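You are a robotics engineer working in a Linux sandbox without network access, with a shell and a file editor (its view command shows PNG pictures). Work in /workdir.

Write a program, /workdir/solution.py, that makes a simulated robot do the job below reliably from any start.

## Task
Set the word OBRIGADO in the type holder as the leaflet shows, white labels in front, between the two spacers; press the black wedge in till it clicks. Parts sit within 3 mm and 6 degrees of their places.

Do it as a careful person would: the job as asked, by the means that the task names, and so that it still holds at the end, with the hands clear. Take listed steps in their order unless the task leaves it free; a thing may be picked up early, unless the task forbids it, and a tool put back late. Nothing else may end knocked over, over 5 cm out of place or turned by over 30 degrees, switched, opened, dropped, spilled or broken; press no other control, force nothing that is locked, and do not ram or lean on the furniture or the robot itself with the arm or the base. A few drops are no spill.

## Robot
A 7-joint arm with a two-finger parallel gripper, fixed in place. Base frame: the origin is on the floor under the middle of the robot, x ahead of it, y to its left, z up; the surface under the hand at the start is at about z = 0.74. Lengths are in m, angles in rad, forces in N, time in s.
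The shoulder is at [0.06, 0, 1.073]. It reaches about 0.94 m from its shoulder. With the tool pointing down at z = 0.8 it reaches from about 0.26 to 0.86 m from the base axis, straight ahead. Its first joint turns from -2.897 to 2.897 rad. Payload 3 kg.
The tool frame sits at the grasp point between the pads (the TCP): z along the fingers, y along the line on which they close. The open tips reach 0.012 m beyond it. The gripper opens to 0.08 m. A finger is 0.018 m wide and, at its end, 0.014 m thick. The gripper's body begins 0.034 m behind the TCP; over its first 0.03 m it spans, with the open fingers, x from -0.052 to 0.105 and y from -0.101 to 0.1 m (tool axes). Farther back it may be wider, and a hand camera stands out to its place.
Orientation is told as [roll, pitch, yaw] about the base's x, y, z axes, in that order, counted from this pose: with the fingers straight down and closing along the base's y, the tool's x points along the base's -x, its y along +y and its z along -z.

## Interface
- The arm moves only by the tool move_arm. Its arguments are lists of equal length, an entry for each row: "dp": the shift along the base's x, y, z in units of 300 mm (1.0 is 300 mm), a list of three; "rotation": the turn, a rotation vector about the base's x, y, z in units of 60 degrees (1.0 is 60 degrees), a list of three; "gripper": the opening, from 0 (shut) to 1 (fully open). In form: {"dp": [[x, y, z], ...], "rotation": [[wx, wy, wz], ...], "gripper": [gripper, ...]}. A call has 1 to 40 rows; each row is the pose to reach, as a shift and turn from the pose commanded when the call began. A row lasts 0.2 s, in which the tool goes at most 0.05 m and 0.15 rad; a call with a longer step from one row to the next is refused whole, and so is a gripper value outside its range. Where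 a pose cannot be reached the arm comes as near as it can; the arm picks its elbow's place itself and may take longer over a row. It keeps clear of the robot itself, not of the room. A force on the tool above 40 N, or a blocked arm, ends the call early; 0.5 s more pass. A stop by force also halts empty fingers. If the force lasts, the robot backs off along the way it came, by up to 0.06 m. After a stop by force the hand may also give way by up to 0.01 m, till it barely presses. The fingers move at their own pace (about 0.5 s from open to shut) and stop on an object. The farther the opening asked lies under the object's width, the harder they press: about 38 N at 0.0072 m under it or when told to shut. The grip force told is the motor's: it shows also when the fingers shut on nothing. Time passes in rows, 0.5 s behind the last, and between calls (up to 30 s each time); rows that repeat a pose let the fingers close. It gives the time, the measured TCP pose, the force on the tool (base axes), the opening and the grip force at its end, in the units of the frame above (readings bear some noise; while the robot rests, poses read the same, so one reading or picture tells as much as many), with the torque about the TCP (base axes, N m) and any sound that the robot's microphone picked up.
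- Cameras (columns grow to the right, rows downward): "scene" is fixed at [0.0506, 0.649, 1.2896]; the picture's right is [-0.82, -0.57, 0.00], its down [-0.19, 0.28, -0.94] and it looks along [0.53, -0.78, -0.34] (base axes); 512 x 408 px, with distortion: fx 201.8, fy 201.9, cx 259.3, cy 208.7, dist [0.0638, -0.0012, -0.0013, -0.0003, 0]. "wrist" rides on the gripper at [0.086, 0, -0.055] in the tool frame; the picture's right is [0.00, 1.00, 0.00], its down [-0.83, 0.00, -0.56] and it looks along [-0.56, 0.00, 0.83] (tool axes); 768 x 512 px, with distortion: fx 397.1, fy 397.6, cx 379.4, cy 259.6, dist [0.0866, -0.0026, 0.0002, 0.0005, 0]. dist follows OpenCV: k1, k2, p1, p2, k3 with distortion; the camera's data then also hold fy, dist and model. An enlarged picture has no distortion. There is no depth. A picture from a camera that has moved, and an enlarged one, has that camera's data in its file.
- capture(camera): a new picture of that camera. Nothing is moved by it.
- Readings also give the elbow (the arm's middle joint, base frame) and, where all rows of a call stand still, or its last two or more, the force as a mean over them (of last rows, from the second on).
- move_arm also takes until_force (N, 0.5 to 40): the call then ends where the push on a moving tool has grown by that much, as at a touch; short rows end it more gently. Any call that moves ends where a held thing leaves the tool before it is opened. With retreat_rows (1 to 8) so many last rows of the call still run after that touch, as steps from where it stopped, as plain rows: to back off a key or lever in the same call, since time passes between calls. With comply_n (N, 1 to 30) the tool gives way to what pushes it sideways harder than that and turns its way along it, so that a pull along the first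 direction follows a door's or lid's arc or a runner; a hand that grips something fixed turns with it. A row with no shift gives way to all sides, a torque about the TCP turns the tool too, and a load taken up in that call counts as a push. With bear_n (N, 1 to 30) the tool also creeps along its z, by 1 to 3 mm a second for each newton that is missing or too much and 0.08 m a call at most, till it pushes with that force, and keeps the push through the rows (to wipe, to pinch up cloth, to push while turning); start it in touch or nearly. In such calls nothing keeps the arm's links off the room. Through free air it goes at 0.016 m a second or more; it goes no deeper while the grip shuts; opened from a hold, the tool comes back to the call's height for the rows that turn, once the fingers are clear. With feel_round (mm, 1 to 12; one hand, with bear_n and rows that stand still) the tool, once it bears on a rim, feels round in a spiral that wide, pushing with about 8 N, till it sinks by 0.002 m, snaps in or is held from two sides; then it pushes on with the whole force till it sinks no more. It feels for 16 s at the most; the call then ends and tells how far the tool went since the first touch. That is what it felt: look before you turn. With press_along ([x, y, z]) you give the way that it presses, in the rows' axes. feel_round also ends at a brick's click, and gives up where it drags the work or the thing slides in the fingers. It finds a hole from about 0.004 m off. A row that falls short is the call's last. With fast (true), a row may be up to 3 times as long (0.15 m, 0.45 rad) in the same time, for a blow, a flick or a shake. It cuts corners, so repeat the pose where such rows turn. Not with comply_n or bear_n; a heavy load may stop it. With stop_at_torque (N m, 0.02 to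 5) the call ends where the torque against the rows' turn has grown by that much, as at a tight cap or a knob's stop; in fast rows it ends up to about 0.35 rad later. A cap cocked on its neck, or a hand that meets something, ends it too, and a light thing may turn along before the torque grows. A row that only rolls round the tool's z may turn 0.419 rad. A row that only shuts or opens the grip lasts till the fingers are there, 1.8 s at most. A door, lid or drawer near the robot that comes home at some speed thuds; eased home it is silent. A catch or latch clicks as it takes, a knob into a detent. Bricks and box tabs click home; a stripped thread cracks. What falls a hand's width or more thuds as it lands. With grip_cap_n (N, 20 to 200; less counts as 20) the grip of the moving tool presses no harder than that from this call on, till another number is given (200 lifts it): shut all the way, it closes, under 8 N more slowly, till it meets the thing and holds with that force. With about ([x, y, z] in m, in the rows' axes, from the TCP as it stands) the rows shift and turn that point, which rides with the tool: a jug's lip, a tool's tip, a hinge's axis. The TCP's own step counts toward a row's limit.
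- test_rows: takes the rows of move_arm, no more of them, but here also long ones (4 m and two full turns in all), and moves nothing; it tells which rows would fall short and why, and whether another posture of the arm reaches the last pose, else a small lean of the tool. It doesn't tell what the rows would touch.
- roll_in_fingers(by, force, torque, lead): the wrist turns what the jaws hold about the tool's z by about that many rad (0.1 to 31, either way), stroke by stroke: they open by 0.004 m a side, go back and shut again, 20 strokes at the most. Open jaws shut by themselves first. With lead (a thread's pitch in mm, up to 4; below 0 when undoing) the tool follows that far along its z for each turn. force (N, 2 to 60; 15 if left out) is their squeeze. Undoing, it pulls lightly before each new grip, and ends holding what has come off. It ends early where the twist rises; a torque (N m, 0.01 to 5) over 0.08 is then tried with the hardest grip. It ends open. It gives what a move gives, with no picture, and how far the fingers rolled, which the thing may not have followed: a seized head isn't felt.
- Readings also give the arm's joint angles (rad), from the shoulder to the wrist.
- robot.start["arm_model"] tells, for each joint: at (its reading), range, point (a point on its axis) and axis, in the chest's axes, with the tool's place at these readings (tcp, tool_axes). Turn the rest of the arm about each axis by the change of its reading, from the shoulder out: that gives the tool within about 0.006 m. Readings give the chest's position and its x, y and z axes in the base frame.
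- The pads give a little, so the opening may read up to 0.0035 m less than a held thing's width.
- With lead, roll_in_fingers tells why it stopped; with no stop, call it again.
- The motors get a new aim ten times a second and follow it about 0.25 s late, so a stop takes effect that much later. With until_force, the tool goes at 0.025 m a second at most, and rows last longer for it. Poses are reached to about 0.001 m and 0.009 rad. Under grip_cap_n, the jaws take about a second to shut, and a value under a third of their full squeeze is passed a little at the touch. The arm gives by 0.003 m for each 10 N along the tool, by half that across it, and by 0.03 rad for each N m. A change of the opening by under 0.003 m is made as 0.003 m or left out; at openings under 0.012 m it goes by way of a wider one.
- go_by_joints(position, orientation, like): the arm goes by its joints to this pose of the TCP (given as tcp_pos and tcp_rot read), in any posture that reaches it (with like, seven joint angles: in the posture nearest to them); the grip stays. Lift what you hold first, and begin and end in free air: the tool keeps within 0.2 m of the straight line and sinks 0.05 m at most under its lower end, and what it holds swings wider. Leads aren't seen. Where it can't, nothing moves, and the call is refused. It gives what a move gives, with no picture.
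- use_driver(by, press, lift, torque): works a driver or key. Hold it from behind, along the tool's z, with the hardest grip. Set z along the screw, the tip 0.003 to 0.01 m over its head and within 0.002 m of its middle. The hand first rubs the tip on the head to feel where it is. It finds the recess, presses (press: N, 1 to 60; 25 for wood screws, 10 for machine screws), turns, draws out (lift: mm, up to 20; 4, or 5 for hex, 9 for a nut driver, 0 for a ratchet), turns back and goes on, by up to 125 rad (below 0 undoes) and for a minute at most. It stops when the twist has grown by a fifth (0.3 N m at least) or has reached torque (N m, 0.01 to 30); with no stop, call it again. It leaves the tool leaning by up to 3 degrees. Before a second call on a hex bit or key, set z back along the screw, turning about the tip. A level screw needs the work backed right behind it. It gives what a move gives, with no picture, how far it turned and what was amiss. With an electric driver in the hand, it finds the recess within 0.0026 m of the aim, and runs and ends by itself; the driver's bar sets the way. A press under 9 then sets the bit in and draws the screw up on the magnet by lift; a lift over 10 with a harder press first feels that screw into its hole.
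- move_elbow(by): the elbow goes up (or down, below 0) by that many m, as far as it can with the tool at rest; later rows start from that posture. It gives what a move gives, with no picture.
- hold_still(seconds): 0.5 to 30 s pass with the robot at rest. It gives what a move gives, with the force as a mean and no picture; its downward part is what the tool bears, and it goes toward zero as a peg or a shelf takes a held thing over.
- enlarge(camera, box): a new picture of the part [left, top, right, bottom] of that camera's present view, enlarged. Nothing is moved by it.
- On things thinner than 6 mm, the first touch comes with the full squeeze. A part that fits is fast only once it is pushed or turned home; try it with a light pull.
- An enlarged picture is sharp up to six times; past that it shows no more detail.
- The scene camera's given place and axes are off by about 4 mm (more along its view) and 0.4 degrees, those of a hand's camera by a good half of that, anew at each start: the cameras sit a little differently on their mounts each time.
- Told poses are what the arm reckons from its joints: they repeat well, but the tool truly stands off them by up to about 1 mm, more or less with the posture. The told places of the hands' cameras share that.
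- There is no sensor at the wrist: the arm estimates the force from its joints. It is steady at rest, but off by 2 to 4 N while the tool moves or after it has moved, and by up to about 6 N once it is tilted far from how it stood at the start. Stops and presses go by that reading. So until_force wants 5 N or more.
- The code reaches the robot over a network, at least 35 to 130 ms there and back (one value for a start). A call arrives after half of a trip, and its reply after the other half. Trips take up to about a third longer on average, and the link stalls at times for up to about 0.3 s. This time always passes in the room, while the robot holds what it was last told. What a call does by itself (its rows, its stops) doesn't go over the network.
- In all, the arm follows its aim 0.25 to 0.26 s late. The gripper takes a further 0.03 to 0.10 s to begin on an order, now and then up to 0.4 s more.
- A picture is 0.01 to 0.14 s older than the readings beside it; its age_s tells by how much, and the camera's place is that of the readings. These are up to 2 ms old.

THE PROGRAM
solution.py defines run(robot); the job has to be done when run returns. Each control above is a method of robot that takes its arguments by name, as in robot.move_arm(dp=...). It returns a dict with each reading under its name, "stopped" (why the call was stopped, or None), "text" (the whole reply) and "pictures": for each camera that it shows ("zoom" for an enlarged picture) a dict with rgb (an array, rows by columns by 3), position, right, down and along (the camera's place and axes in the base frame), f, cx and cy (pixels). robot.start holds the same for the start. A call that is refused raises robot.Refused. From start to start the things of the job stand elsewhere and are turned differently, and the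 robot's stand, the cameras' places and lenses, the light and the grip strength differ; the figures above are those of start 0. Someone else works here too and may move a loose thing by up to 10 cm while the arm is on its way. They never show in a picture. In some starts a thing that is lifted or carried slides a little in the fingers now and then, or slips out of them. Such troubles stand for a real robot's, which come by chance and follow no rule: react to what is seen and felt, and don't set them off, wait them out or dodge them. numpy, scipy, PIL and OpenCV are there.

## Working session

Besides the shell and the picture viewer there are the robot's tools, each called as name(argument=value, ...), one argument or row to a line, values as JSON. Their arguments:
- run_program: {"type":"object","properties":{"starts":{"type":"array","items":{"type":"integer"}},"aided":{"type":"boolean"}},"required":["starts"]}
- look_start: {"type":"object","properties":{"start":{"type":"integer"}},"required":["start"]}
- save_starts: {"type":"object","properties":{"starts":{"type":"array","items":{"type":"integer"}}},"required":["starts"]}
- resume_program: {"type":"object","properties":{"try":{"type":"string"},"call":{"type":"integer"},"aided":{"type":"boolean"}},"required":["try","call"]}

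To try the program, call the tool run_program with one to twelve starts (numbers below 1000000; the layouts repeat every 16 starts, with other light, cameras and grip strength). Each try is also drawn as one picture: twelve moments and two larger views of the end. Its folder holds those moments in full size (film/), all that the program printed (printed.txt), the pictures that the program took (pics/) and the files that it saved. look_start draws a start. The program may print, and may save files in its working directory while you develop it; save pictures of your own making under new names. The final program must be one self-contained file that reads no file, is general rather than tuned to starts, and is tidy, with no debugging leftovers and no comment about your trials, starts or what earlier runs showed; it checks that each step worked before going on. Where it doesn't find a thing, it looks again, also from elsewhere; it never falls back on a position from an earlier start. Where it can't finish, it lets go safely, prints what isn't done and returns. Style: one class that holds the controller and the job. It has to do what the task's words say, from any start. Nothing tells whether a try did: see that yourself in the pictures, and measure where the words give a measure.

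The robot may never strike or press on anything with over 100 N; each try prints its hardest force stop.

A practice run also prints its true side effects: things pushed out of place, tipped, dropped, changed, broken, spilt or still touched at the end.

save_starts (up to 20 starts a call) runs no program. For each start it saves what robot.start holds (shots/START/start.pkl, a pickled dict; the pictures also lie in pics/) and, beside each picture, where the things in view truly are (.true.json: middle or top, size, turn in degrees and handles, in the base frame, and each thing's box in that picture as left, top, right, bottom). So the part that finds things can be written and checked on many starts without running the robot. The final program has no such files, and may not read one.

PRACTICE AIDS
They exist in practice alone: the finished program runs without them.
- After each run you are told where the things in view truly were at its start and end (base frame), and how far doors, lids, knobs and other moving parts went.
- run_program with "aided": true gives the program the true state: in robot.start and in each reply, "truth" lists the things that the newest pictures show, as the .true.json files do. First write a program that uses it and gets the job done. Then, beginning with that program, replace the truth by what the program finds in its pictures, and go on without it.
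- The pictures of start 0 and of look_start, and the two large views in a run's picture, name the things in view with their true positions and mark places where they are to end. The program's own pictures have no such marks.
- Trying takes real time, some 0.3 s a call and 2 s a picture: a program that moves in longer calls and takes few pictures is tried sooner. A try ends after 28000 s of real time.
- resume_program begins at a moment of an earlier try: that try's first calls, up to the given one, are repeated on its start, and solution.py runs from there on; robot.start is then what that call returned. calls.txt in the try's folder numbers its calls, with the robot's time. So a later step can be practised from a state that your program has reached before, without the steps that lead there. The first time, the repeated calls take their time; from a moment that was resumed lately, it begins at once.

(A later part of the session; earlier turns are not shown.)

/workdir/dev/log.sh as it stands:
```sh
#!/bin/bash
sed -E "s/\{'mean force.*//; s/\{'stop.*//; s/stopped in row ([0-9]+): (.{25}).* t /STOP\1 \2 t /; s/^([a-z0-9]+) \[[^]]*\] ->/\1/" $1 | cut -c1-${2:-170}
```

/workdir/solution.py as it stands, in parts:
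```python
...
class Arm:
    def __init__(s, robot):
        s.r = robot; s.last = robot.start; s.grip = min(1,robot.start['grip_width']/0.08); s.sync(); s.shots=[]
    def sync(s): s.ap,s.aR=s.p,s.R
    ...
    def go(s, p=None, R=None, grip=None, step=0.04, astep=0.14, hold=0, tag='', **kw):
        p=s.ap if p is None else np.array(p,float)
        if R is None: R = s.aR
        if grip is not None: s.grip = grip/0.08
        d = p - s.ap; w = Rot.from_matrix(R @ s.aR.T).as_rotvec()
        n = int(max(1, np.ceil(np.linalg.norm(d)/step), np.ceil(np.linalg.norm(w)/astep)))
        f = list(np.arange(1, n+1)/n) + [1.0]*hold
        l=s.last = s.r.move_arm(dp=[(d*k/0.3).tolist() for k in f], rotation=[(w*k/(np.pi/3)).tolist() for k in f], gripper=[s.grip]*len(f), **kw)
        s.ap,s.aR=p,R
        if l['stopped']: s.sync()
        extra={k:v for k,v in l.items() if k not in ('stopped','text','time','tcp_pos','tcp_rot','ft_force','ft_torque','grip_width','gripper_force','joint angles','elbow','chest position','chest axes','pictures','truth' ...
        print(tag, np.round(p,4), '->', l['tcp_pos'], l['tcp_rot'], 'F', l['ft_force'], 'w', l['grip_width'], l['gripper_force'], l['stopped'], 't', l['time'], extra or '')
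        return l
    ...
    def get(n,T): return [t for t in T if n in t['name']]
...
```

```bash
cd /workdir && dev/log.sh runs/012_start32/printed.txt 400 | sed -n '9,34p' | sed -E "s/'size.*'yaw/'yaw/" | cut -c1-330; python3 - <<'EOF'
import cv2,numpy as np,pickle
S=pickle.load(open('/workdir/runs/012_start32/shots.pkl','rb'))
g=lambda s: (255*(list(s[2]['pictures'].values())[0]['rgb'][...,::-1]/255.)**.6).astype(np.uint8)
h=[cv2.resize(g(s),(450,300),interpolation=cv2.INTER_AREA) for s in S][1:7]
cv2.imwrite('/workdir/view/a.png',np.vstack([np.hstack(h[i:i+3]) for i in range(0,6,3)]))
EOF
```

```text
 [0.42   0.15   0.8245] -> [0.4198, 0.1509, 0.8244] [0.003, -0.002, -0.003] F [-1.3, -0.4, -0.9] w 0.0355 0.0 None t 196.3 
{'name': 'type wedge', 'centre': [0.422, 0.15, 0.748], 'yaw': 180.0, 'tilt': 90, 'foot_top_z': [0.74, 0.756]}


lean [0.4349, 0.1507, 0.8361] [0.008, 0.869, 0.014] F [0.6, 0.5, 1.3] w 0.0355 0.0 None t 198.6 
 [0.435 0.15  0.776] -> [0.4354, 0.151, 0.7753] [0.009, 0.871, 0.014] F [-2.1, 0.2, 1.5] w 0.0355 0.1 None t 199.6 
down [0.4356, 0.1509, 0.7563] [0.009, 0.869, 0.014] F [-1.8, 1.1, 1.7] w 0.0355 0.1 None t 201.2 
[0.208, 0.668, 0.077, 2.04, 0.178, 1.283, 0.152]
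shut [0.4356, 0.1509, 0.7561] [0.009, 0.867, 0.014] F [-1.4, 1.2, 1.5] w 0.0195 34.8 None t 202.5 
lift [0.4347, 0.1508, 0.7957] [0.004, 0.871, 0.01] F [-2.1, 0.0, 0.6] w 0.0195 34.9 None t 203.5 
flip [0.4351, 0.1506, 0.796] [-0.007, -0.609, 0.004] F [-0.7, -0.2, -2.2] w 0.0195 34.8 None t 208.0 
stand [0.4354, 0.1504, 0.7713] [-0.007, -0.607, 0.004] F [0.0, 0.0, -0.2] w 0.0195 35.2 STOP8 the force on the tool cha t 210.2 
[2.121, 1.269, -1.026, 2.62, 2.436, 0.559, -0.894]
 [0.4354 0.1504 0.7713] -> [0.4354, 0.1504, 0.7713] [-0.007, -0.607, 0.004] F [-0.2, 0.2, -0.3] w 0.0355 0.1 None t 211.6 
 [0.4354 0.1504 0.8313] -> [0.4351, 0.1511, 0.8314] [-0.007, -0.604, 0.005] F [0.0, -0.5, -1.9] w 0.0355 0.1 None t 212.6 
 [0.4354 0.1504 0.8513] -> [0.435, 0.1504, 0.8514] [0.002, 0.0, 0.0] F [-1.2, 1.0, -0.1] w 0.0355 0.0 None t 214.2 
{'name': 'type wedge', 'centre': [0.441, 0.15, 0.756], 'yaw': 180.0, 'tilt': 0, 'foot_top_z': [0.74, 0.772]}
 [0.439 0.15  0.811] -> [0.4385, 0.1502, 0.811] [0.002, -0.002, -0.002] F [-1.3, -0.2, 0.3] w 0.0355 0.0 None t 215.3 
down [0.4387, 0.1501, 0.7711] [0.002, -0.002, 0.0] F [0.2, 0.6, 0.0] w 0.0355 0.1 None t 217.6 
shut [0.4387, 0.15, 0.7711] [0.002, -0.002, 0.0] F [0.3, 0.6, 0.2] w 0.0195 34.7 None t 218.9 
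lift [0.4387, 0.15, 0.815] [0.002, -0.002, 0.0] F [-1.0, 0.2, -1.7] w 0.0195 35.4 None t 219.9 
carry [0.5928, 0.0698, 0.8145] [0.002, -0.003, 1.567] F [-1.8, 0.7, -0.6] w 0.0195 34.9 None t 222.9 
hover [0.5923, 0.07, 0.8071] [0.002, -0.005, 1.567] F [-1.6, 0.8, -0.2] w 0.0195 35.1 None t 223.8 
seat [0.5922, 0.0698, 0.803] [0.002, -0.003, 1.567] F [-1.8, 1.3, 1.4] w 0.0195 34.9 STOP4 the force on the tool cha t 225.2 
press [0.5922, 0.0698, 0.803] [0.003, -0.003, 1.567] F [-2.1, 1.4, 3.7] w 0.0195 34.8 None t 226.3 
press [0.5922, 0.0698, 0.803] [0.003, -0.003, 1.567] F [-2.7, 1.6, 6.2] w 0.0195 35.1 None t 227.5 
```

View /workdir/view/a.png

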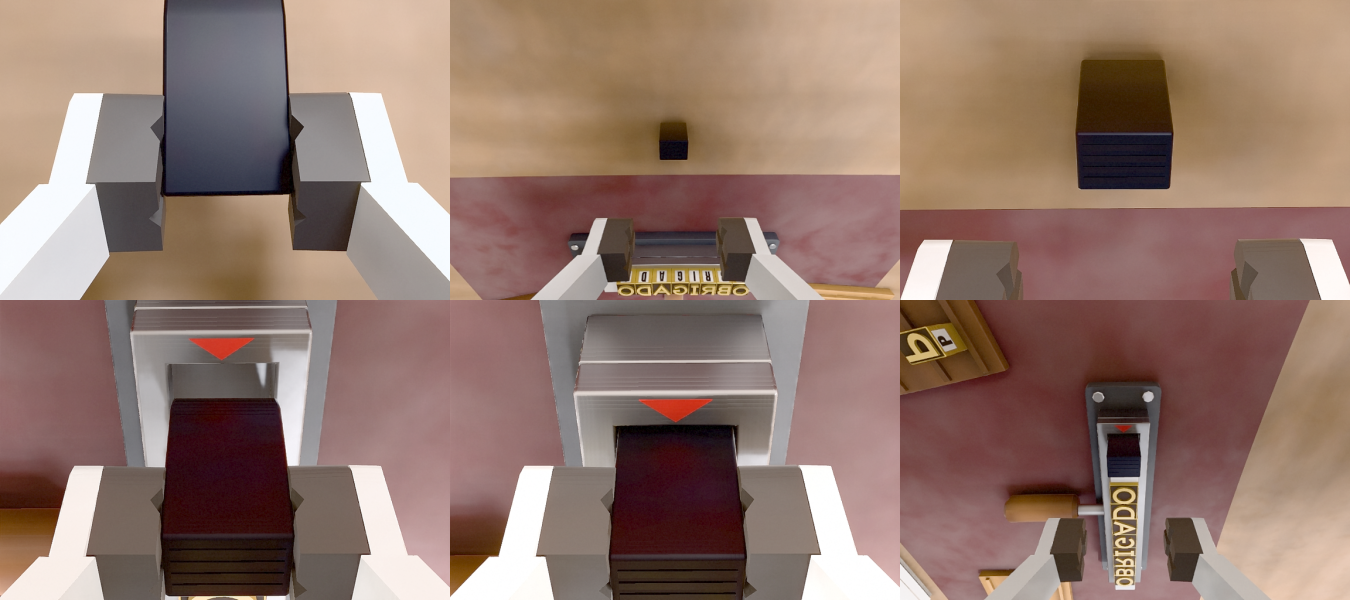

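```bash
cd /workdir
grep -E "^\{'stopped" runs/012_start32/printed.txt | cut -c1-900; grep -h -o "stopped in row [0-9]*: the force on the tool pas[^{]*" runs/011_start32/printed.txt | head -2;  grep -h -o "'out of reach.*" runs/011_start32/printed.txt | head -1 | cut -c1-700
cat > dev/core.py <<'EOF'
"""Sets the word OBRIGADO in the type holder and locks it with the wedge."""
from itertools import product
from types import SimpleNamespace as Record

import cv2
import numpy as np
from scipy.optimize import least_squares
from scipy.spatial.transform import Rotation

X, Y, Z = np.eye(3)
FINGERS_DOWN = np.diag([-1.0, 1.0, -1.0])
TABLE_GUESS = 0.74

# The hand, in tool axes.
CAMERA_AT = np.array([0.086, 0.0, -0.055])
CAMERA_ALONG = np.array([-0.563, 0.0, 0.826])
TIP = 0.012
PAD_HALF = 0.009
YAW_RANGE = np.radians([-105.0, 195.0])     # counted from the way that the arm reaches out

# The holder: origin in the middle of the rim, x toward the red arrow, y toward the handle.
RIM_HEIGHT = 0.032
RIM = (0.190, 0.0337)
SLOT = (0.1748, 0.0215)
SLOT_DEPTH = 0.0075
ARROW_X = 0.0925


class GiveUp(Exception):
    """The job cannot go on."""


# ---------------------------------------------------------------- geometry

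def unit(v):
    return v / np.linalg.norm(v, axis=-1, keepdims=True)


def wrap(angle):
    return (angle + np.pi) % (2 * np.pi) - np.pi


def turn(rotvec):
    return Rotation.from_rotvec(rotvec).as_matrix()


def heading(v):
    return np.arctan2(v[1], v[0])


def tool_axes(angles):
    return Rotation.from_euler("xyz", angles).as_matrix() @ FINGERS_DOWN


def tool_angles(axes):
    return Rotation.from_matrix(axes @ FINGERS_DOWN).as_euler("xyz")


def box(centre, axes, size):
    return Record(centre=np.array(centre, float), axes=np.array(axes, float), size=np.array(size, float))


def corners(b):
    return b.centre + (np.array(list(product((-0.5, 0.5), repeat=3))) * b.size) @ b.axes.T


def hand_boxes(position, axes, opening):
    """Boxes round the pads, fingers, body, camera and wrist for a tool pose."""
    half = opening / 2
    spans = [((-0.009, 0.009), (half, half + 0.014), (-0.008, TIP)),
             ((-0.009, 0.009), (-half - 0.014, -half), (-0.008, TIP)),
             ((-0.011, 0.011), (half + 0.005, half + 0.027), (-0.036, -0.008)),
             ((-0.011, 0.011), (-half - 0.027, -half - 0.005), (-0.036, -0.008)),
             ((-0.021, 0.021), (-0.101, 0.101), (-0.060, -0.034)),
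             ((-0.032, 0.032), (-0.104, 0.104), (-0.130, -0.060)),
             ((-0.053, -0.028), (-0.030, 0.030), (-0.092, -0.051)),
             ((0.070, 0.107), (-0.020, 0.020), (-0.080, -0.043)),
             ((-0.046, 0.046), (-0.100, 0.100), (-0.170, -0.110))]
    return [box(position + axes @ np.mean(s, axis=1), axes, np.ptp(s, axis=1)) for s in spans]


def rim_edges(centre, yaw):
    """Both ends of the eight edges of the holder's rim; the pose may be an array of poses."""
    signs = np.array([(-1, -1), (1, -1), (1, 1), (-1, 1)]) / 2
    flat = np.vstack([np.stack([signs, np.roll(signs, -1, axis=0)], 1) * size for size in (RIM, SLOT)])
    cos, sin = np.cos(yaw), np.sin(yaw)
    plane = np.stack([np.stack([cos, sin, 0 * cos], -1), np.stack([-sin, cos, 0 * cos], -1)], -2)
    return np.asarray(centre)[..., None, None, :] + flat @ plane[..., None, :, :]


# ---------------------------------------------------------------- pictures

def make_view(picture, hand=()):
    """A picture freed of distortion, with its camera and a mask that leaves the hand out."""
    lens = np.array([[picture["f"], 0, picture["cx"]], [0, picture.get("fy", picture["f"]), picture["cy"]], [0, 0, 1]])
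    rgb = np.asarray(picture["rgb"], np.float32) / 255
    valid = np.ones(rgb.shape[:2], np.uint8)
    if picture.get("dist") is not None:
        maps = cv2.initUndistortRectifyMap(lens, np.array(picture["dist"], float), None, lens, valid.shape[::-1], cv2.CV_32F)
        rgb = cv2.remap(rgb, *maps, cv2.INTER_LINEAR, borderMode=cv2.BORDER_REPLICATE)
        valid = cv2.remap(valid, *maps, cv2.INTER_NEAREST)
    axes = Rotation.from_matrix(np.array([picture["right"], picture["down"], picture["along"]], float).T).as_matrix()
    position = np.array(picture["position"], float)
    view = Record(rgb=rgb, tone=np.sqrt(rgb), valid=valid, f=lens.diagonal()[:2], c=lens[:2, 2],
                  told=(position, axes), position=position, axes=axes)
    for b in hand:
        outline = project(view, corners(box(b.centre, b.axes, b.size + 0.009)))
        cv2.fillConvexPoly(valid, cv2.convexHull(outline.astype(np.int32)), 0)
    return view


def mount_view(view, mount):
    """Corrects a view's camera by the shift and turn of the camera on its mount."""
    position, axes = view.told
    view.position, view.axes = position + axes @ mount[:3], axes @ turn(mount[3:])
    return view


def project(view, points):
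    q = (points - view.position) @ view.axes
    return q[..., :2] / np.maximum(q[..., 2:], 1e-3) * view.f + view.c


def on_level(view, pixels, height):
    """Where the rays through these pixels meet a level plane."""
    flat = (np.asarray(pixels, float) - view.c) / view.f
    rays = np.concatenate([flat, np.ones_like(flat[..., :1])], -1) @ view.axes.T
    return view.position + rays * (height - view.position[2]) / np.minimum(rays[..., 2:], -1e-3)


def sample(image, pixels):
    """Interpolated values at an array of pixels; zero outside the image."""
    flat = np.ascontiguousarray(pixels, np.float32).reshape(-1, pixels.shape[-2], 2)
    return cv2.remap(image, flat, None, cv2.INTER_LINEAR).reshape(pixels.shape[:-1] + image.shape[2:])


def along_edges(edges, count):
    share = np.linspace(0.5 / count, 1 - 0.5 / count, count)[:, None]
    return edges[..., :1, :] * (1 - share) + edges[..., 1:, :] * share


def edge_normals(view, edges):
    ends = project(view, edges)
    way = ends[..., 1, :] - ends[..., 0, :]
    return unit(way[..., ::-1] * (-1, 1) + 1e-9)


def snap_to_edges(view, edges, count, reach):
    """Looks across each edge, at count places, for the sharpest change of colour within reach (m)."""
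    points = along_edges(edges, count)
    pixels, normals = project(view, points), edge_normals(view, edges)[:, None]
    metres = ((points - view.position) @ view.axes[:, 2]) / view.f[0]
    span = max(2.5, reach / np.median(np.abs(metres)))
    across = np.arange(-span, span + 0.01, 0.5)
    stride = (pixels[:, 1] - pixels[:, 0])[:, None, None, None] * np.linspace(-0.4, 0.4, 5)[:, None]
    grid = pixels[:, :, None, None] + across[:, None, None] * normals[:, :, None, None] + stride
    profile = sample(view.tone, grid).mean(3)
    slope = np.linalg.norm(profile[:, :, 2:] - profile[:, :, :-2], axis=-1)
    across = across[1:-1]
    best = np.clip(np.argmax(slope * (1 - 0.4 * (across / span) ** 2), -1), 1, len(across) - 2)
    before, peak, after = (np.take_along_axis(slope, best[..., None] + k, -1)[..., 0] for k in (-1, 0, 1))
    found = (peak >= np.maximum(before, after)) & (peak > 0.01 + 2 * np.median(slope))
    found &= sample(view.valid, grid).min((2, 3)) > 0
    offset = across[best] + 0.25 * (before - after) / np.minimum(before - 2 * peak + after, -1e-6)
    return Record(view=view, count=count, found=found, metres=metres, normals=normals,
                  pixels=pixels + offset[..., None] * normals)


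def edge_misses(snap, edges):
    """How far (m) the edges of a model pass by the places that were found for them."""
    pixels = project(snap.view, along_edges(edges, snap.count))
    return (((pixels - snap.pixels) * snap.normals).sum(-1) * snap.metres)[snap.found]


def mat_pixels(view):
    red, green, blue = cv2.blur(view.rgb, (3, 3)).transpose(2, 0, 1)
    return (red > 1.3 * green) & (blue > 0.98 * green) & (red > 0.1) & (view.valid > 0)


def find_holder(view, height):
    """The holder's middle and yaw, from a red arrow with the rim round it; None if there is none."""
    red, green, blue = view.rgb.transpose(2, 0, 1)
    redness = red - np.maximum(green, blue) - np.abs(green - blue)
    mask = (redness > 0.14) & (redness > 0.3 * red) & (redness > cv2.blur(redness, (21, 21)) + 0.08)
    _, _, stats, middles = cv2.connectedComponentsWithStats((mask & (view.valid > 0)).astype(np.uint8))
    yaws, backs, sides = (g.ravel() for g in np.meshgrid(np.radians(np.arange(0, 360, 1.0)), ARROW_X + np.array([-0.0015, 0, 0.0015]), [-0.001, 0.001]))
    tone = cv2.GaussianBlur(view.tone, (0, 0), 0.8)
    best = (0.45, None)
    for k in 1 + np.argsort(-stats[1:, cv2.CC_STAT_AREA])[:25]:
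        arrow = on_level(view, middles[k], height)
        if not 0.3 < np.hypot(*arrow[:2]) < 1.0:
            continue
        cos, sin = np.cos(yaws), np.sin(yaws)
        centres = arrow - np.stack([backs * cos - sides * sin, backs * sin + sides * cos, 0 * cos], -1)
        edges = rim_edges(centres, yaws)[:, :4]
        pixels, normals = project(view, along_edges(edges, 12)), edge_normals(view, edges)[:, :, None]
        inner, outer = (sample(tone, (pixels + k * normals).reshape(len(yaws), -1, 2)) for k in (-2.0, 2.0))
        step = np.linalg.norm(inner - outer, axis=-1)
        rim = sample(tone, project(view, along_edges((edges + rim_edges(centres, yaws)[:, 4:]) / 2, 12)).reshape(len(yaws), -1, 2))
        grey = np.ptp(rim, axis=-1) < 0.16 * rim.max(-1)
        scores = (grey * np.minimum(step / 0.15, 1)).mean(-1)
        i = np.argmax(scores)
        if scores[i] > best[0]:
            best = (scores[i], (centres[i], yaws[i]))
    return best[1]


class TypeSetter:
    """The controller and the job."""

    def __init__(self, robot):
        self.robot = robot
        self.reading = robot.start
        self.opening = min(0.08, robot.start["grip_width"])
        self.aim, self.aim_angles = self.measured()
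        self.mount = np.zeros(6)
        self.table = TABLE_GUESS
        self.holder = None

    # ------------------------------------------------------------ moving

    def measured(self):
        position = np.array(self.reading["tcp_pos"], float)
        return position, self.unwound(position, self.reading["tcp_rot"])

    @staticmethod
    def unwound(position, angles):
        """The same orientation, its yaw counted the way that the wrist gets there."""
        middle = heading(position) + YAW_RANGE.mean()
        return np.array([angles[0], angles[1], middle + wrap(angles[2] - middle)])

    def rows(self, poses):
        start = tool_axes(self.aim_angles).T
        turns = [Rotation.from_matrix(tool_axes(pose[3:]) @ start).as_rotvec() for pose in poses]
        return dict(dp=[((pose[:3] - self.aim) / 0.3).tolist() for pose in poses],
                    rotation=[(t / np.radians(60)).tolist() for t in turns],
                    gripper=[self.opening / 0.08] * len(poses))

    def follow(self, waypoints, speed=0.2, rest=0, **options):
        """Goes through (position, angles) waypoints, easing in and out; tells whether it arrived."""
        path = np.array([np.r_[self.aim, self.aim_angles]] + [np.r_[p, a] for p, a in waypoints])
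        legs = np.diff(path, axis=0)
        lengths = np.maximum(np.linalg.norm(legs[:, :3], axis=1) / (0.2 * speed), np.abs(legs[:, 3:]).sum(1) / 0.135)
        poses = [path[k] + leg * step / count
                 for k, (leg, count) in enumerate(zip(legs, np.ceil(lengths + 1e-6).astype(int)))
                 for step in range(1, count + 1)]
        if speed > 0.03:
            poses.insert(0, (2 * path[0] + poses[0]) / 3)
            poses.insert(-1, (poses[-2] + 2 * poses[-1]) / 3)
        poses += [poses[-1]] * rest
        for chunk in np.array_split(np.array(poses), -(-len(poses) // 20)):
            self.reading = self.robot.move_arm(**self.rows(chunk), **options)
            position, angles = self.measured()
            if self.reading["stopped"] or "out of reach" in self.reading["text"]:
                self.aim, self.aim_angles = position, angles
                return False
            self.aim, self.aim_angles = chunk[-1, :3], chunk[-1, 3:]
        if np.linalg.norm(self.reading["ft_force"]) < 3:
            self.aim = self.aim + 0.3 * (position - self.aim)
            self.aim_angles = self.aim_angles + 0.3 * wrap(angles - self.aim_angles)
        return True

    def move(self, position, angles=None, **options):
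        return self.follow([(position, self.aim_angles if angles is None else angles)], **options)

    # ------------------------------------------------------------ looking

    def look(self, target=None, span=None):
        """A picture from the hand; with a target, an enlarged one that spans so much (m) round it."""
        position, angles = self.measured()
        axes = tool_axes(angles)
        fingers = hand_boxes(position, axes, self.reading["grip_width"])[:4]
        if target is None:
            picture = self.robot.capture(camera="wrist")["pictures"]["wrist"]
        else:
            camera = self.robot.start["pictures"]["wrist"]
            size = np.array(camera["rgb"].shape[1::-1])
            ray = axes.T @ (target - position) - CAMERA_AT
            depth = ray @ CAMERA_ALONG
            flat = np.array([ray[1], ray @ np.cross(CAMERA_ALONG, Y)]) / depth
            pixel = flat * (1 + camera["dist"][0] * flat @ flat) * camera["f"] + (camera["cx"], camera["cy"])
            extent = size * np.clip(span / depth * camera["f"] / size[1], 1 / 6, 0.9)
            corner = np.clip(pixel - extent / 2, 0, size - extent)
            frame = [int(v) for v in np.r_[corner, corner + extent]]
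            picture = self.robot.enlarge(camera="wrist", box=frame)["pictures"]["zoom"]
        return mount_view(make_view(picture, fingers), self.mount)

    def viewpoint(self, target, distance, yaw, pitch=0.0):
        """The tool pose from which the camera looks at a target."""
        axes = tool_axes([0, pitch, yaw])
        position = target - axes @ (CAMERA_AT + distance * CAMERA_ALONG)
        return position, self.unwound(position, [0, pitch, yaw])

    def on_bench(self, x, y, height=0.0):
        """A point given along and across the holder and above the table."""
        return self.holder.centre + self.holder.axes @ (x, y, height - RIM_HEIGHT)

    def search_holder(self):
        """Looks where the mat shows in the first pictures, then all round."""
        spots = []
        for picture in self.robot.start["pictures"].values():
            view = make_view(picture)
            points = on_level(view, np.argwhere(mat_pixels(view))[:, ::-1], self.table)
            spots += [p for p in points[::5] if 0.4 < np.hypot(*p[:2]) < 0.95]
        first = heading(np.median(spots, axis=0)) if len(spots) > 20 else heading(self.aim)
        self.opening = 0.08
        self.move(np.r_[self.aim[:2], max(self.aim[2], self.table + 0.29)])
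        for offset, radius in product((0, 0.6, -0.6, 1.2, -1.2, 1.9, -1.9), (0.48, 0.40)):
            bearing = np.clip(first + offset, -2.5, 2.5)
            swing = np.linspace(heading(self.aim), bearing, 2 + int(abs(bearing - heading(self.aim)) / 0.4))[1:]
            self.follow([([radius * np.cos(b), radius * np.sin(b), self.table + 0.29], [0, 0, b]) for b in swing])
            found = find_holder(self.look(), self.table + RIM_HEIGHT)
            if found is not None and self.measure_holder(*found):
                return
        raise GiveUp("the type holder was not found")

    def measure_holder(self, centre, yaw):
        """Fits the holder's pose and the camera's mounting to the rim, seen from several sides."""
        state = np.r_[self.mount, centre, yaw]
        views = []
        for side, pitch, distance in ((0, 0, 0.27), (0, 0.45, 0.22), (-1.1, 0, 0.22), (0, -0.15, 0.2), (1.57, 0, 0.2), (2.4, 0.1, 0.22)):
            self.move(*self.viewpoint(state[6:9], distance, state[9] + np.pi / 2 + side, pitch), rest=1)
            views.append(self.look())
            for reach in (0.005, 0.003, 0.0015, 0.001):
                snaps = [snap_to_edges(mount_view(v, state[:6]), rim_edges(state[6:9], state[9]), 16, reach) for v in views]

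                def misses(s):
                    for snap in snaps:
                        mount_view(snap.view, s[:6])
                    return np.concatenate([edge_misses(snap, rim_edges(s[6:9], s[9])) for snap in snaps])

                def cost(s):
                    return np.r_[misses(s) / (0.3 * reach), np.repeat(s[:6] / np.repeat([0.012, 0.016], 3), 4)]

                state = least_squares(cost, state, loss="cauchy", x_scale=1e-3).x
        if (np.abs(misses(state)) < 0.0005).sum() < 0.45 * 8 * 16 * len(views):
            return False
        self.mount = state[:6]
        self.holder = Record(centre=state[6:9], axes=turn(state[9] * Z), yaw=state[9], snaps=snaps, misses=misses(state))
        self.table = state[8] - RIM_HEIGHT
        return True
EOF
cat > dev/h_collect.py <<'EOF'


import pickle
class Tap:
    def __init__(s, robot): s.r=robot; s.start=robot.start; s.pics=[]; s.last=robot.start; s.Refused=robot.Refused; s.tag=''
    def __getattr__(s, n):
        f=getattr(s.r,n)
        def g(**k):
            r=f(**k)
            if n in('capture','enlarge'): s.pics.append(dict(tag=s.tag,pic=list(r['pictures'].values())[0],truth=r.get('truth'),pos=s.last['tcp_pos'],rot=s.last['tcp_rot'],w=s.last['grip_width']))
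            elif 'tcp_pos' in r:
                s.last=r
                if r['stopped'] or 'out of reach' in r['text']: print('  !',r['stopped'],r['tcp_pos'],r['tcp_rot'],r['text'][-200:] if not r['stopped'] else '')
            return r
        return g
def run(robot):
    np.set_printoptions(suppress=True,precision=4,linewidth=160)
    tap=Tap(robot); t=TypeSetter(tap); tap.tag='holder'
    t.search_holder()
    m=t.holder.misses
    print('mount',t.mount,'holder',t.holder.centre,np.degrees(t.holder.yaw).round(2),'n',len(m),(abs(m)<0.0005).sum(),np.median(abs(m)).round(5),'pics',len(tap.pics))
    y0=t.holder.yaw+np.pi/2; tap.tag='survey'
    for x,y in ((-0.2,-0.1),(0,-0.1),(0.2,-0.1),(0.2,0.12),(0,0.12),(-0.2,0.12)):
        t.move(*t.viewpoint(t.on_bench(x,y+0.03),0.31,y0,0.3),rest=1); t.look()
    T={}
    for p in tap.pics:
        for q in p['truth']: T[(q['name'],tuple(np.round(q['centre'],2)))]=q
    L=list(T.values())
    rng=np.random.default_rng(int(abs(robot.start['tcp_pos'][0])*1e4))
    pick=[q for q in L if q['name'] in('type spacer','type wedge')]+list(rng.permutation([q for q in L if q['name'].startswith('letter')])[:3])
    for q in pick:
        tap.tag=q
        c=np.array(q['centre'])
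        for side in (0,1.3):
            t.move(*t.viewpoint(c,0.2,y0+side),rest=1); t.look(c,0.07)
    pickle.dump(dict(pics=tap.pics,mount=t.mount,centre=t.holder.centre,yaw=t.holder.yaw,things=L),open('data.pkl','wb'))
EOF
cat dev/core.py dev/h_collect.py > solution.py
python3 - <<'EOF'
import sys,pickle,time; sys.path.insert(0,'dev')
from core import *
np.set_printoptions(suppress=True,precision=3)
for i in range(32):
    d=pickle.load(open(f'shots/{i}/start.pkl','rb')); t=time.time()
    r=find_holder(make_view(d['pictures']['wrist']),0.772)
    o=[]
    for p in d['pictures'].values():
        v=make_view(p); pts=on_level(v,np.argwhere(mat_pixels(v))[:,::-1],0.74); pts=pts[(np.hypot(*pts[:,:2].T)>0.4)&(np.hypot(*pts[:,:2].T)<0.95)]
        o.append((len(pts),np.median(pts,0)[:2] if len(pts) else None))
    print(i,r and (r[0][:2],round(np.degrees(r[1]))),o)
EOF
```

```text
{'stopped': None, 'text': 'every row is in reach', 'every row is in reach': '', 'truth': [{'name': 'type spacer', 'centre': [0.593, 0.23, 0.774], 'size': [0.014, 0.02, 0.019], 'yaw': -90.0, 'tilt': 0, 'foot_top_z': [0.764, 0.783]}, {'name': 'letter o type', 'centre': [0.593, 0.214, 0.776], 'size': [0.018, 0.02, 0.023], 'yaw': -90.0, 'tilt': 0, 'foot_top_z': [0.764, 0.787]}, {'name': 'letter b type', 'centre': [0.593, 0.198, 0.776], 'size': [0.015, 0.02, 0.023], 'yaw': -90.0, 'tilt': 0, 'foot_top_z': [0.764, 0.787]}, {'name': 'letter r type', 'centre': [0.593, 0.183, 0.776], 'size': [0.015, 0.02, 0.023], 'yaw': -90.0, 'tilt': 0, 'foot_top_z': [0.764, 0.787]}, {'name': 'letter i type', 'centre': [0.593, 0.17, 0.776], 'size': [0.011, 0.02, 0.023], 'yaw': -90.0, 'tilt': 0, 'foot_top_z': [0.764, 0.787]}, {'name': 'letter g type', 'centre': [0.593, 0.156, 0.776], 'size': [0.017, 0.02, 0.023], 
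{'stopped': None, 'text': 'every row is in reach', 'every row is in reach': '', 'truth': [{'name': 'type spacer', 'centre': [0.593, 0.23, 0.774], 'size': [0.014, 0.02, 0.019], 'yaw': -90.0, 'tilt': 0, 'foot_top_z': [0.764, 0.783]}, {'name': 'letter o type', 'centre': [0.593, 0.214, 0.776], 'size': [0.018, 0.02, 0.023], 'yaw': -90.0, 'tilt': 0, 'foot_top_z': [0.764, 0.787]}, {'name': 'letter b type', 'centre': [0.593, 0.198, 0.776], 'size': [0.015, 0.02, 0.023], 'yaw': -90.0, 'tilt': 0, 'foot_top_z': [0.764, 0.787]}, {'name': 'letter r type', 'centre': [0.593, 0.183, 0.776], 'size': [0.015, 0.02, 0.023], 'yaw': -90.0, 'tilt': 0, 'foot_top_z': [0.764, 0.787]}, {'name': 'letter i type', 'centre': [0.593, 0.17, 0.776], 'size': [0.011, 0.02, 0.023], 'yaw': -90.0, 'tilt': 0, 'foot_top_z': [0.764, 0.787]}, {'name': 'letter g type', 'centre': [0.593, 0.156, 0.776], 'size': [0.017, 0.02, 0.023], 
stopped in row 3: the force on the tool passed its limit at 40 N (the readings are from after the stop); the commanded pose is now the measured one t 132.8 
stopped in row 3: the force on the tool passed its limit at 40 N (the readings are from after the stop); the commanded pose is now the measured one t 138.2 
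'out of reach, approached as far as the arm can': 'row 4 (row 4: joint 7 at its end (1 is at the shoulder); short by 0.0 m and 0.122 rad)', 'stops so far': '2, the hardest at 40 N'}
0 (array([0.595, 0.149]), 270) [(3772, array([0.602, 0.209])), (67798, array([0.579, 0.146]))]
1 (array([0.778, 0.134]), 111) [(4698, array([0.618, 0.233])), (28213, array([0.562, 0.139]))]
2 (array([0.647, 0.098]), 271) [(1379, array([0.638, 0.249])), (33345, array([0.643, 0.174]))]
3 (array([0.593, 0.052]), 270) [(259, array([0.572, 0.219])), (23636, array([0.549, 0.216]))]
4 (array([ 0.635, -0.001]), 271) [(1502, array([ 0.647, -0.036])), (17762, array([0.611, 0.113]))]
5 (array([0.588, 0.051]), 270) [(1990, array([ 0.574, -0.015])), (102191, array([0.56 , 0.052]))]
6 (array([0.922, 0.092]), 143) [(1652, array([0.565, 0.207])), (12865, array([0.555, 0.012]))]
7 (array([0.642, 0.1  ]), 270) [(810, array([0.603, 0.26 ])), (31565, array([0.609, 0.026]))]
8 (array([0.59, 0.05]), 270) [(143, array([0.585, 0.089])), (73992, array([0.565, 0.085]))]
9 (array([0.64, 0.1 ]), 271) [(3524, array([0.627, 0.157])), (59390, array([0.613, 0.115]))]
10 (array([0.586, 0.1  ]), 270) [(6218, array([0.607, 0.168])), (64411, array([0.566, 0.1  ]))]
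11 (array([0.596, 0.15 ]), 269) [(185, array([0.571, 0.182])), (37069, array([0.556, 0.132]))]
12 (array([0.589, 0.203]), 271) [(2114, array([0.573, 0.328])), (50570, array([0.587, 0.113]))]
13 None [(787, array([ 0.435, -0.541])), (1228, array([ 0.445, -0.462]))]
14 (array([0.647, 0.048]), 271) [(1298, array([0.624, 0.215])), (9766, array([0.61 , 0.232]))]
15 (array([0.641, 0.004]), 270) [(3223, array([0.64 , 0.078])), (32298, array([ 0.618, -0.084]))]
16 (array([0.592, 0.15 ]), 271) [(5631, array([0.578, 0.209])), (55696, array([0.572, 0.163]))]
17 (array([0.596, 0.105]), 270) [(3326, array([0.604, 0.018])), (40891, array([0.574, 0.056]))]
18 (array([0.64 , 0.096]), 270) [(3812, array([0.659, 0.23 ])), (14770, array([0.601, 0.257]))]
19 (array([0.595, 0.053]), 270) [(1575, array([0.545, 0.112])), (46329, array([0.539, 0.194]))]
20 (array([0.65 , 0.002]), 270) [(559, array([0.624, 0.204])), (9342, array([0.625, 0.177]))]
21 (array([0.751, 0.588]), 129) [(411, array([0.566, 0.117])), (8880, array([0.531, 0.197]))]
22 (array([0.592, 0.101]), 270) [(2889, array([0.568, 0.223])), (23556, array([0.549, 0.26 ]))]
23 (array([0.643, 0.096]), 270) [(151, array([0.621, 0.205])), (43816, array([0.618, 0.001]))]
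24 (array([0.593, 0.05 ]), 271) [(5280, array([0.625, 0.117])), (31531, array([0.587, 0.112]))]
25 (array([0.645, 0.102]), 271) [(1063, array([0.649, 0.092])), (28844, array([0.617, 0.153]))]
26 (array([0.591, 0.102]), 270) [(61, array([0.573, 0.19 ])), (4645, array([0.523, 0.277]))]
27 (array([0.593, 0.151]), 271) [(1778, array([0.561, 0.082])), (83090, array([0.568, 0.108]))]
28 (array([0.593, 0.2  ]), 270) [(4068, array([0.573, 0.307])), (47098, array([0.554, 0.26 ]))]
29 None [(13595, array([ 0.299, -0.661])), (22304, array([ 0.418, -0.484]))]
30 (array([0.643, 0.049]), 270) [(1577, array([0.623, 0.21 ])), (8104, array([0.607, 0.229]))]
31 (array([0.641, 0.   ]), 270) [(3951, array([0.634, 0.133])), (49288, array([0.606, 0.075]))]
```

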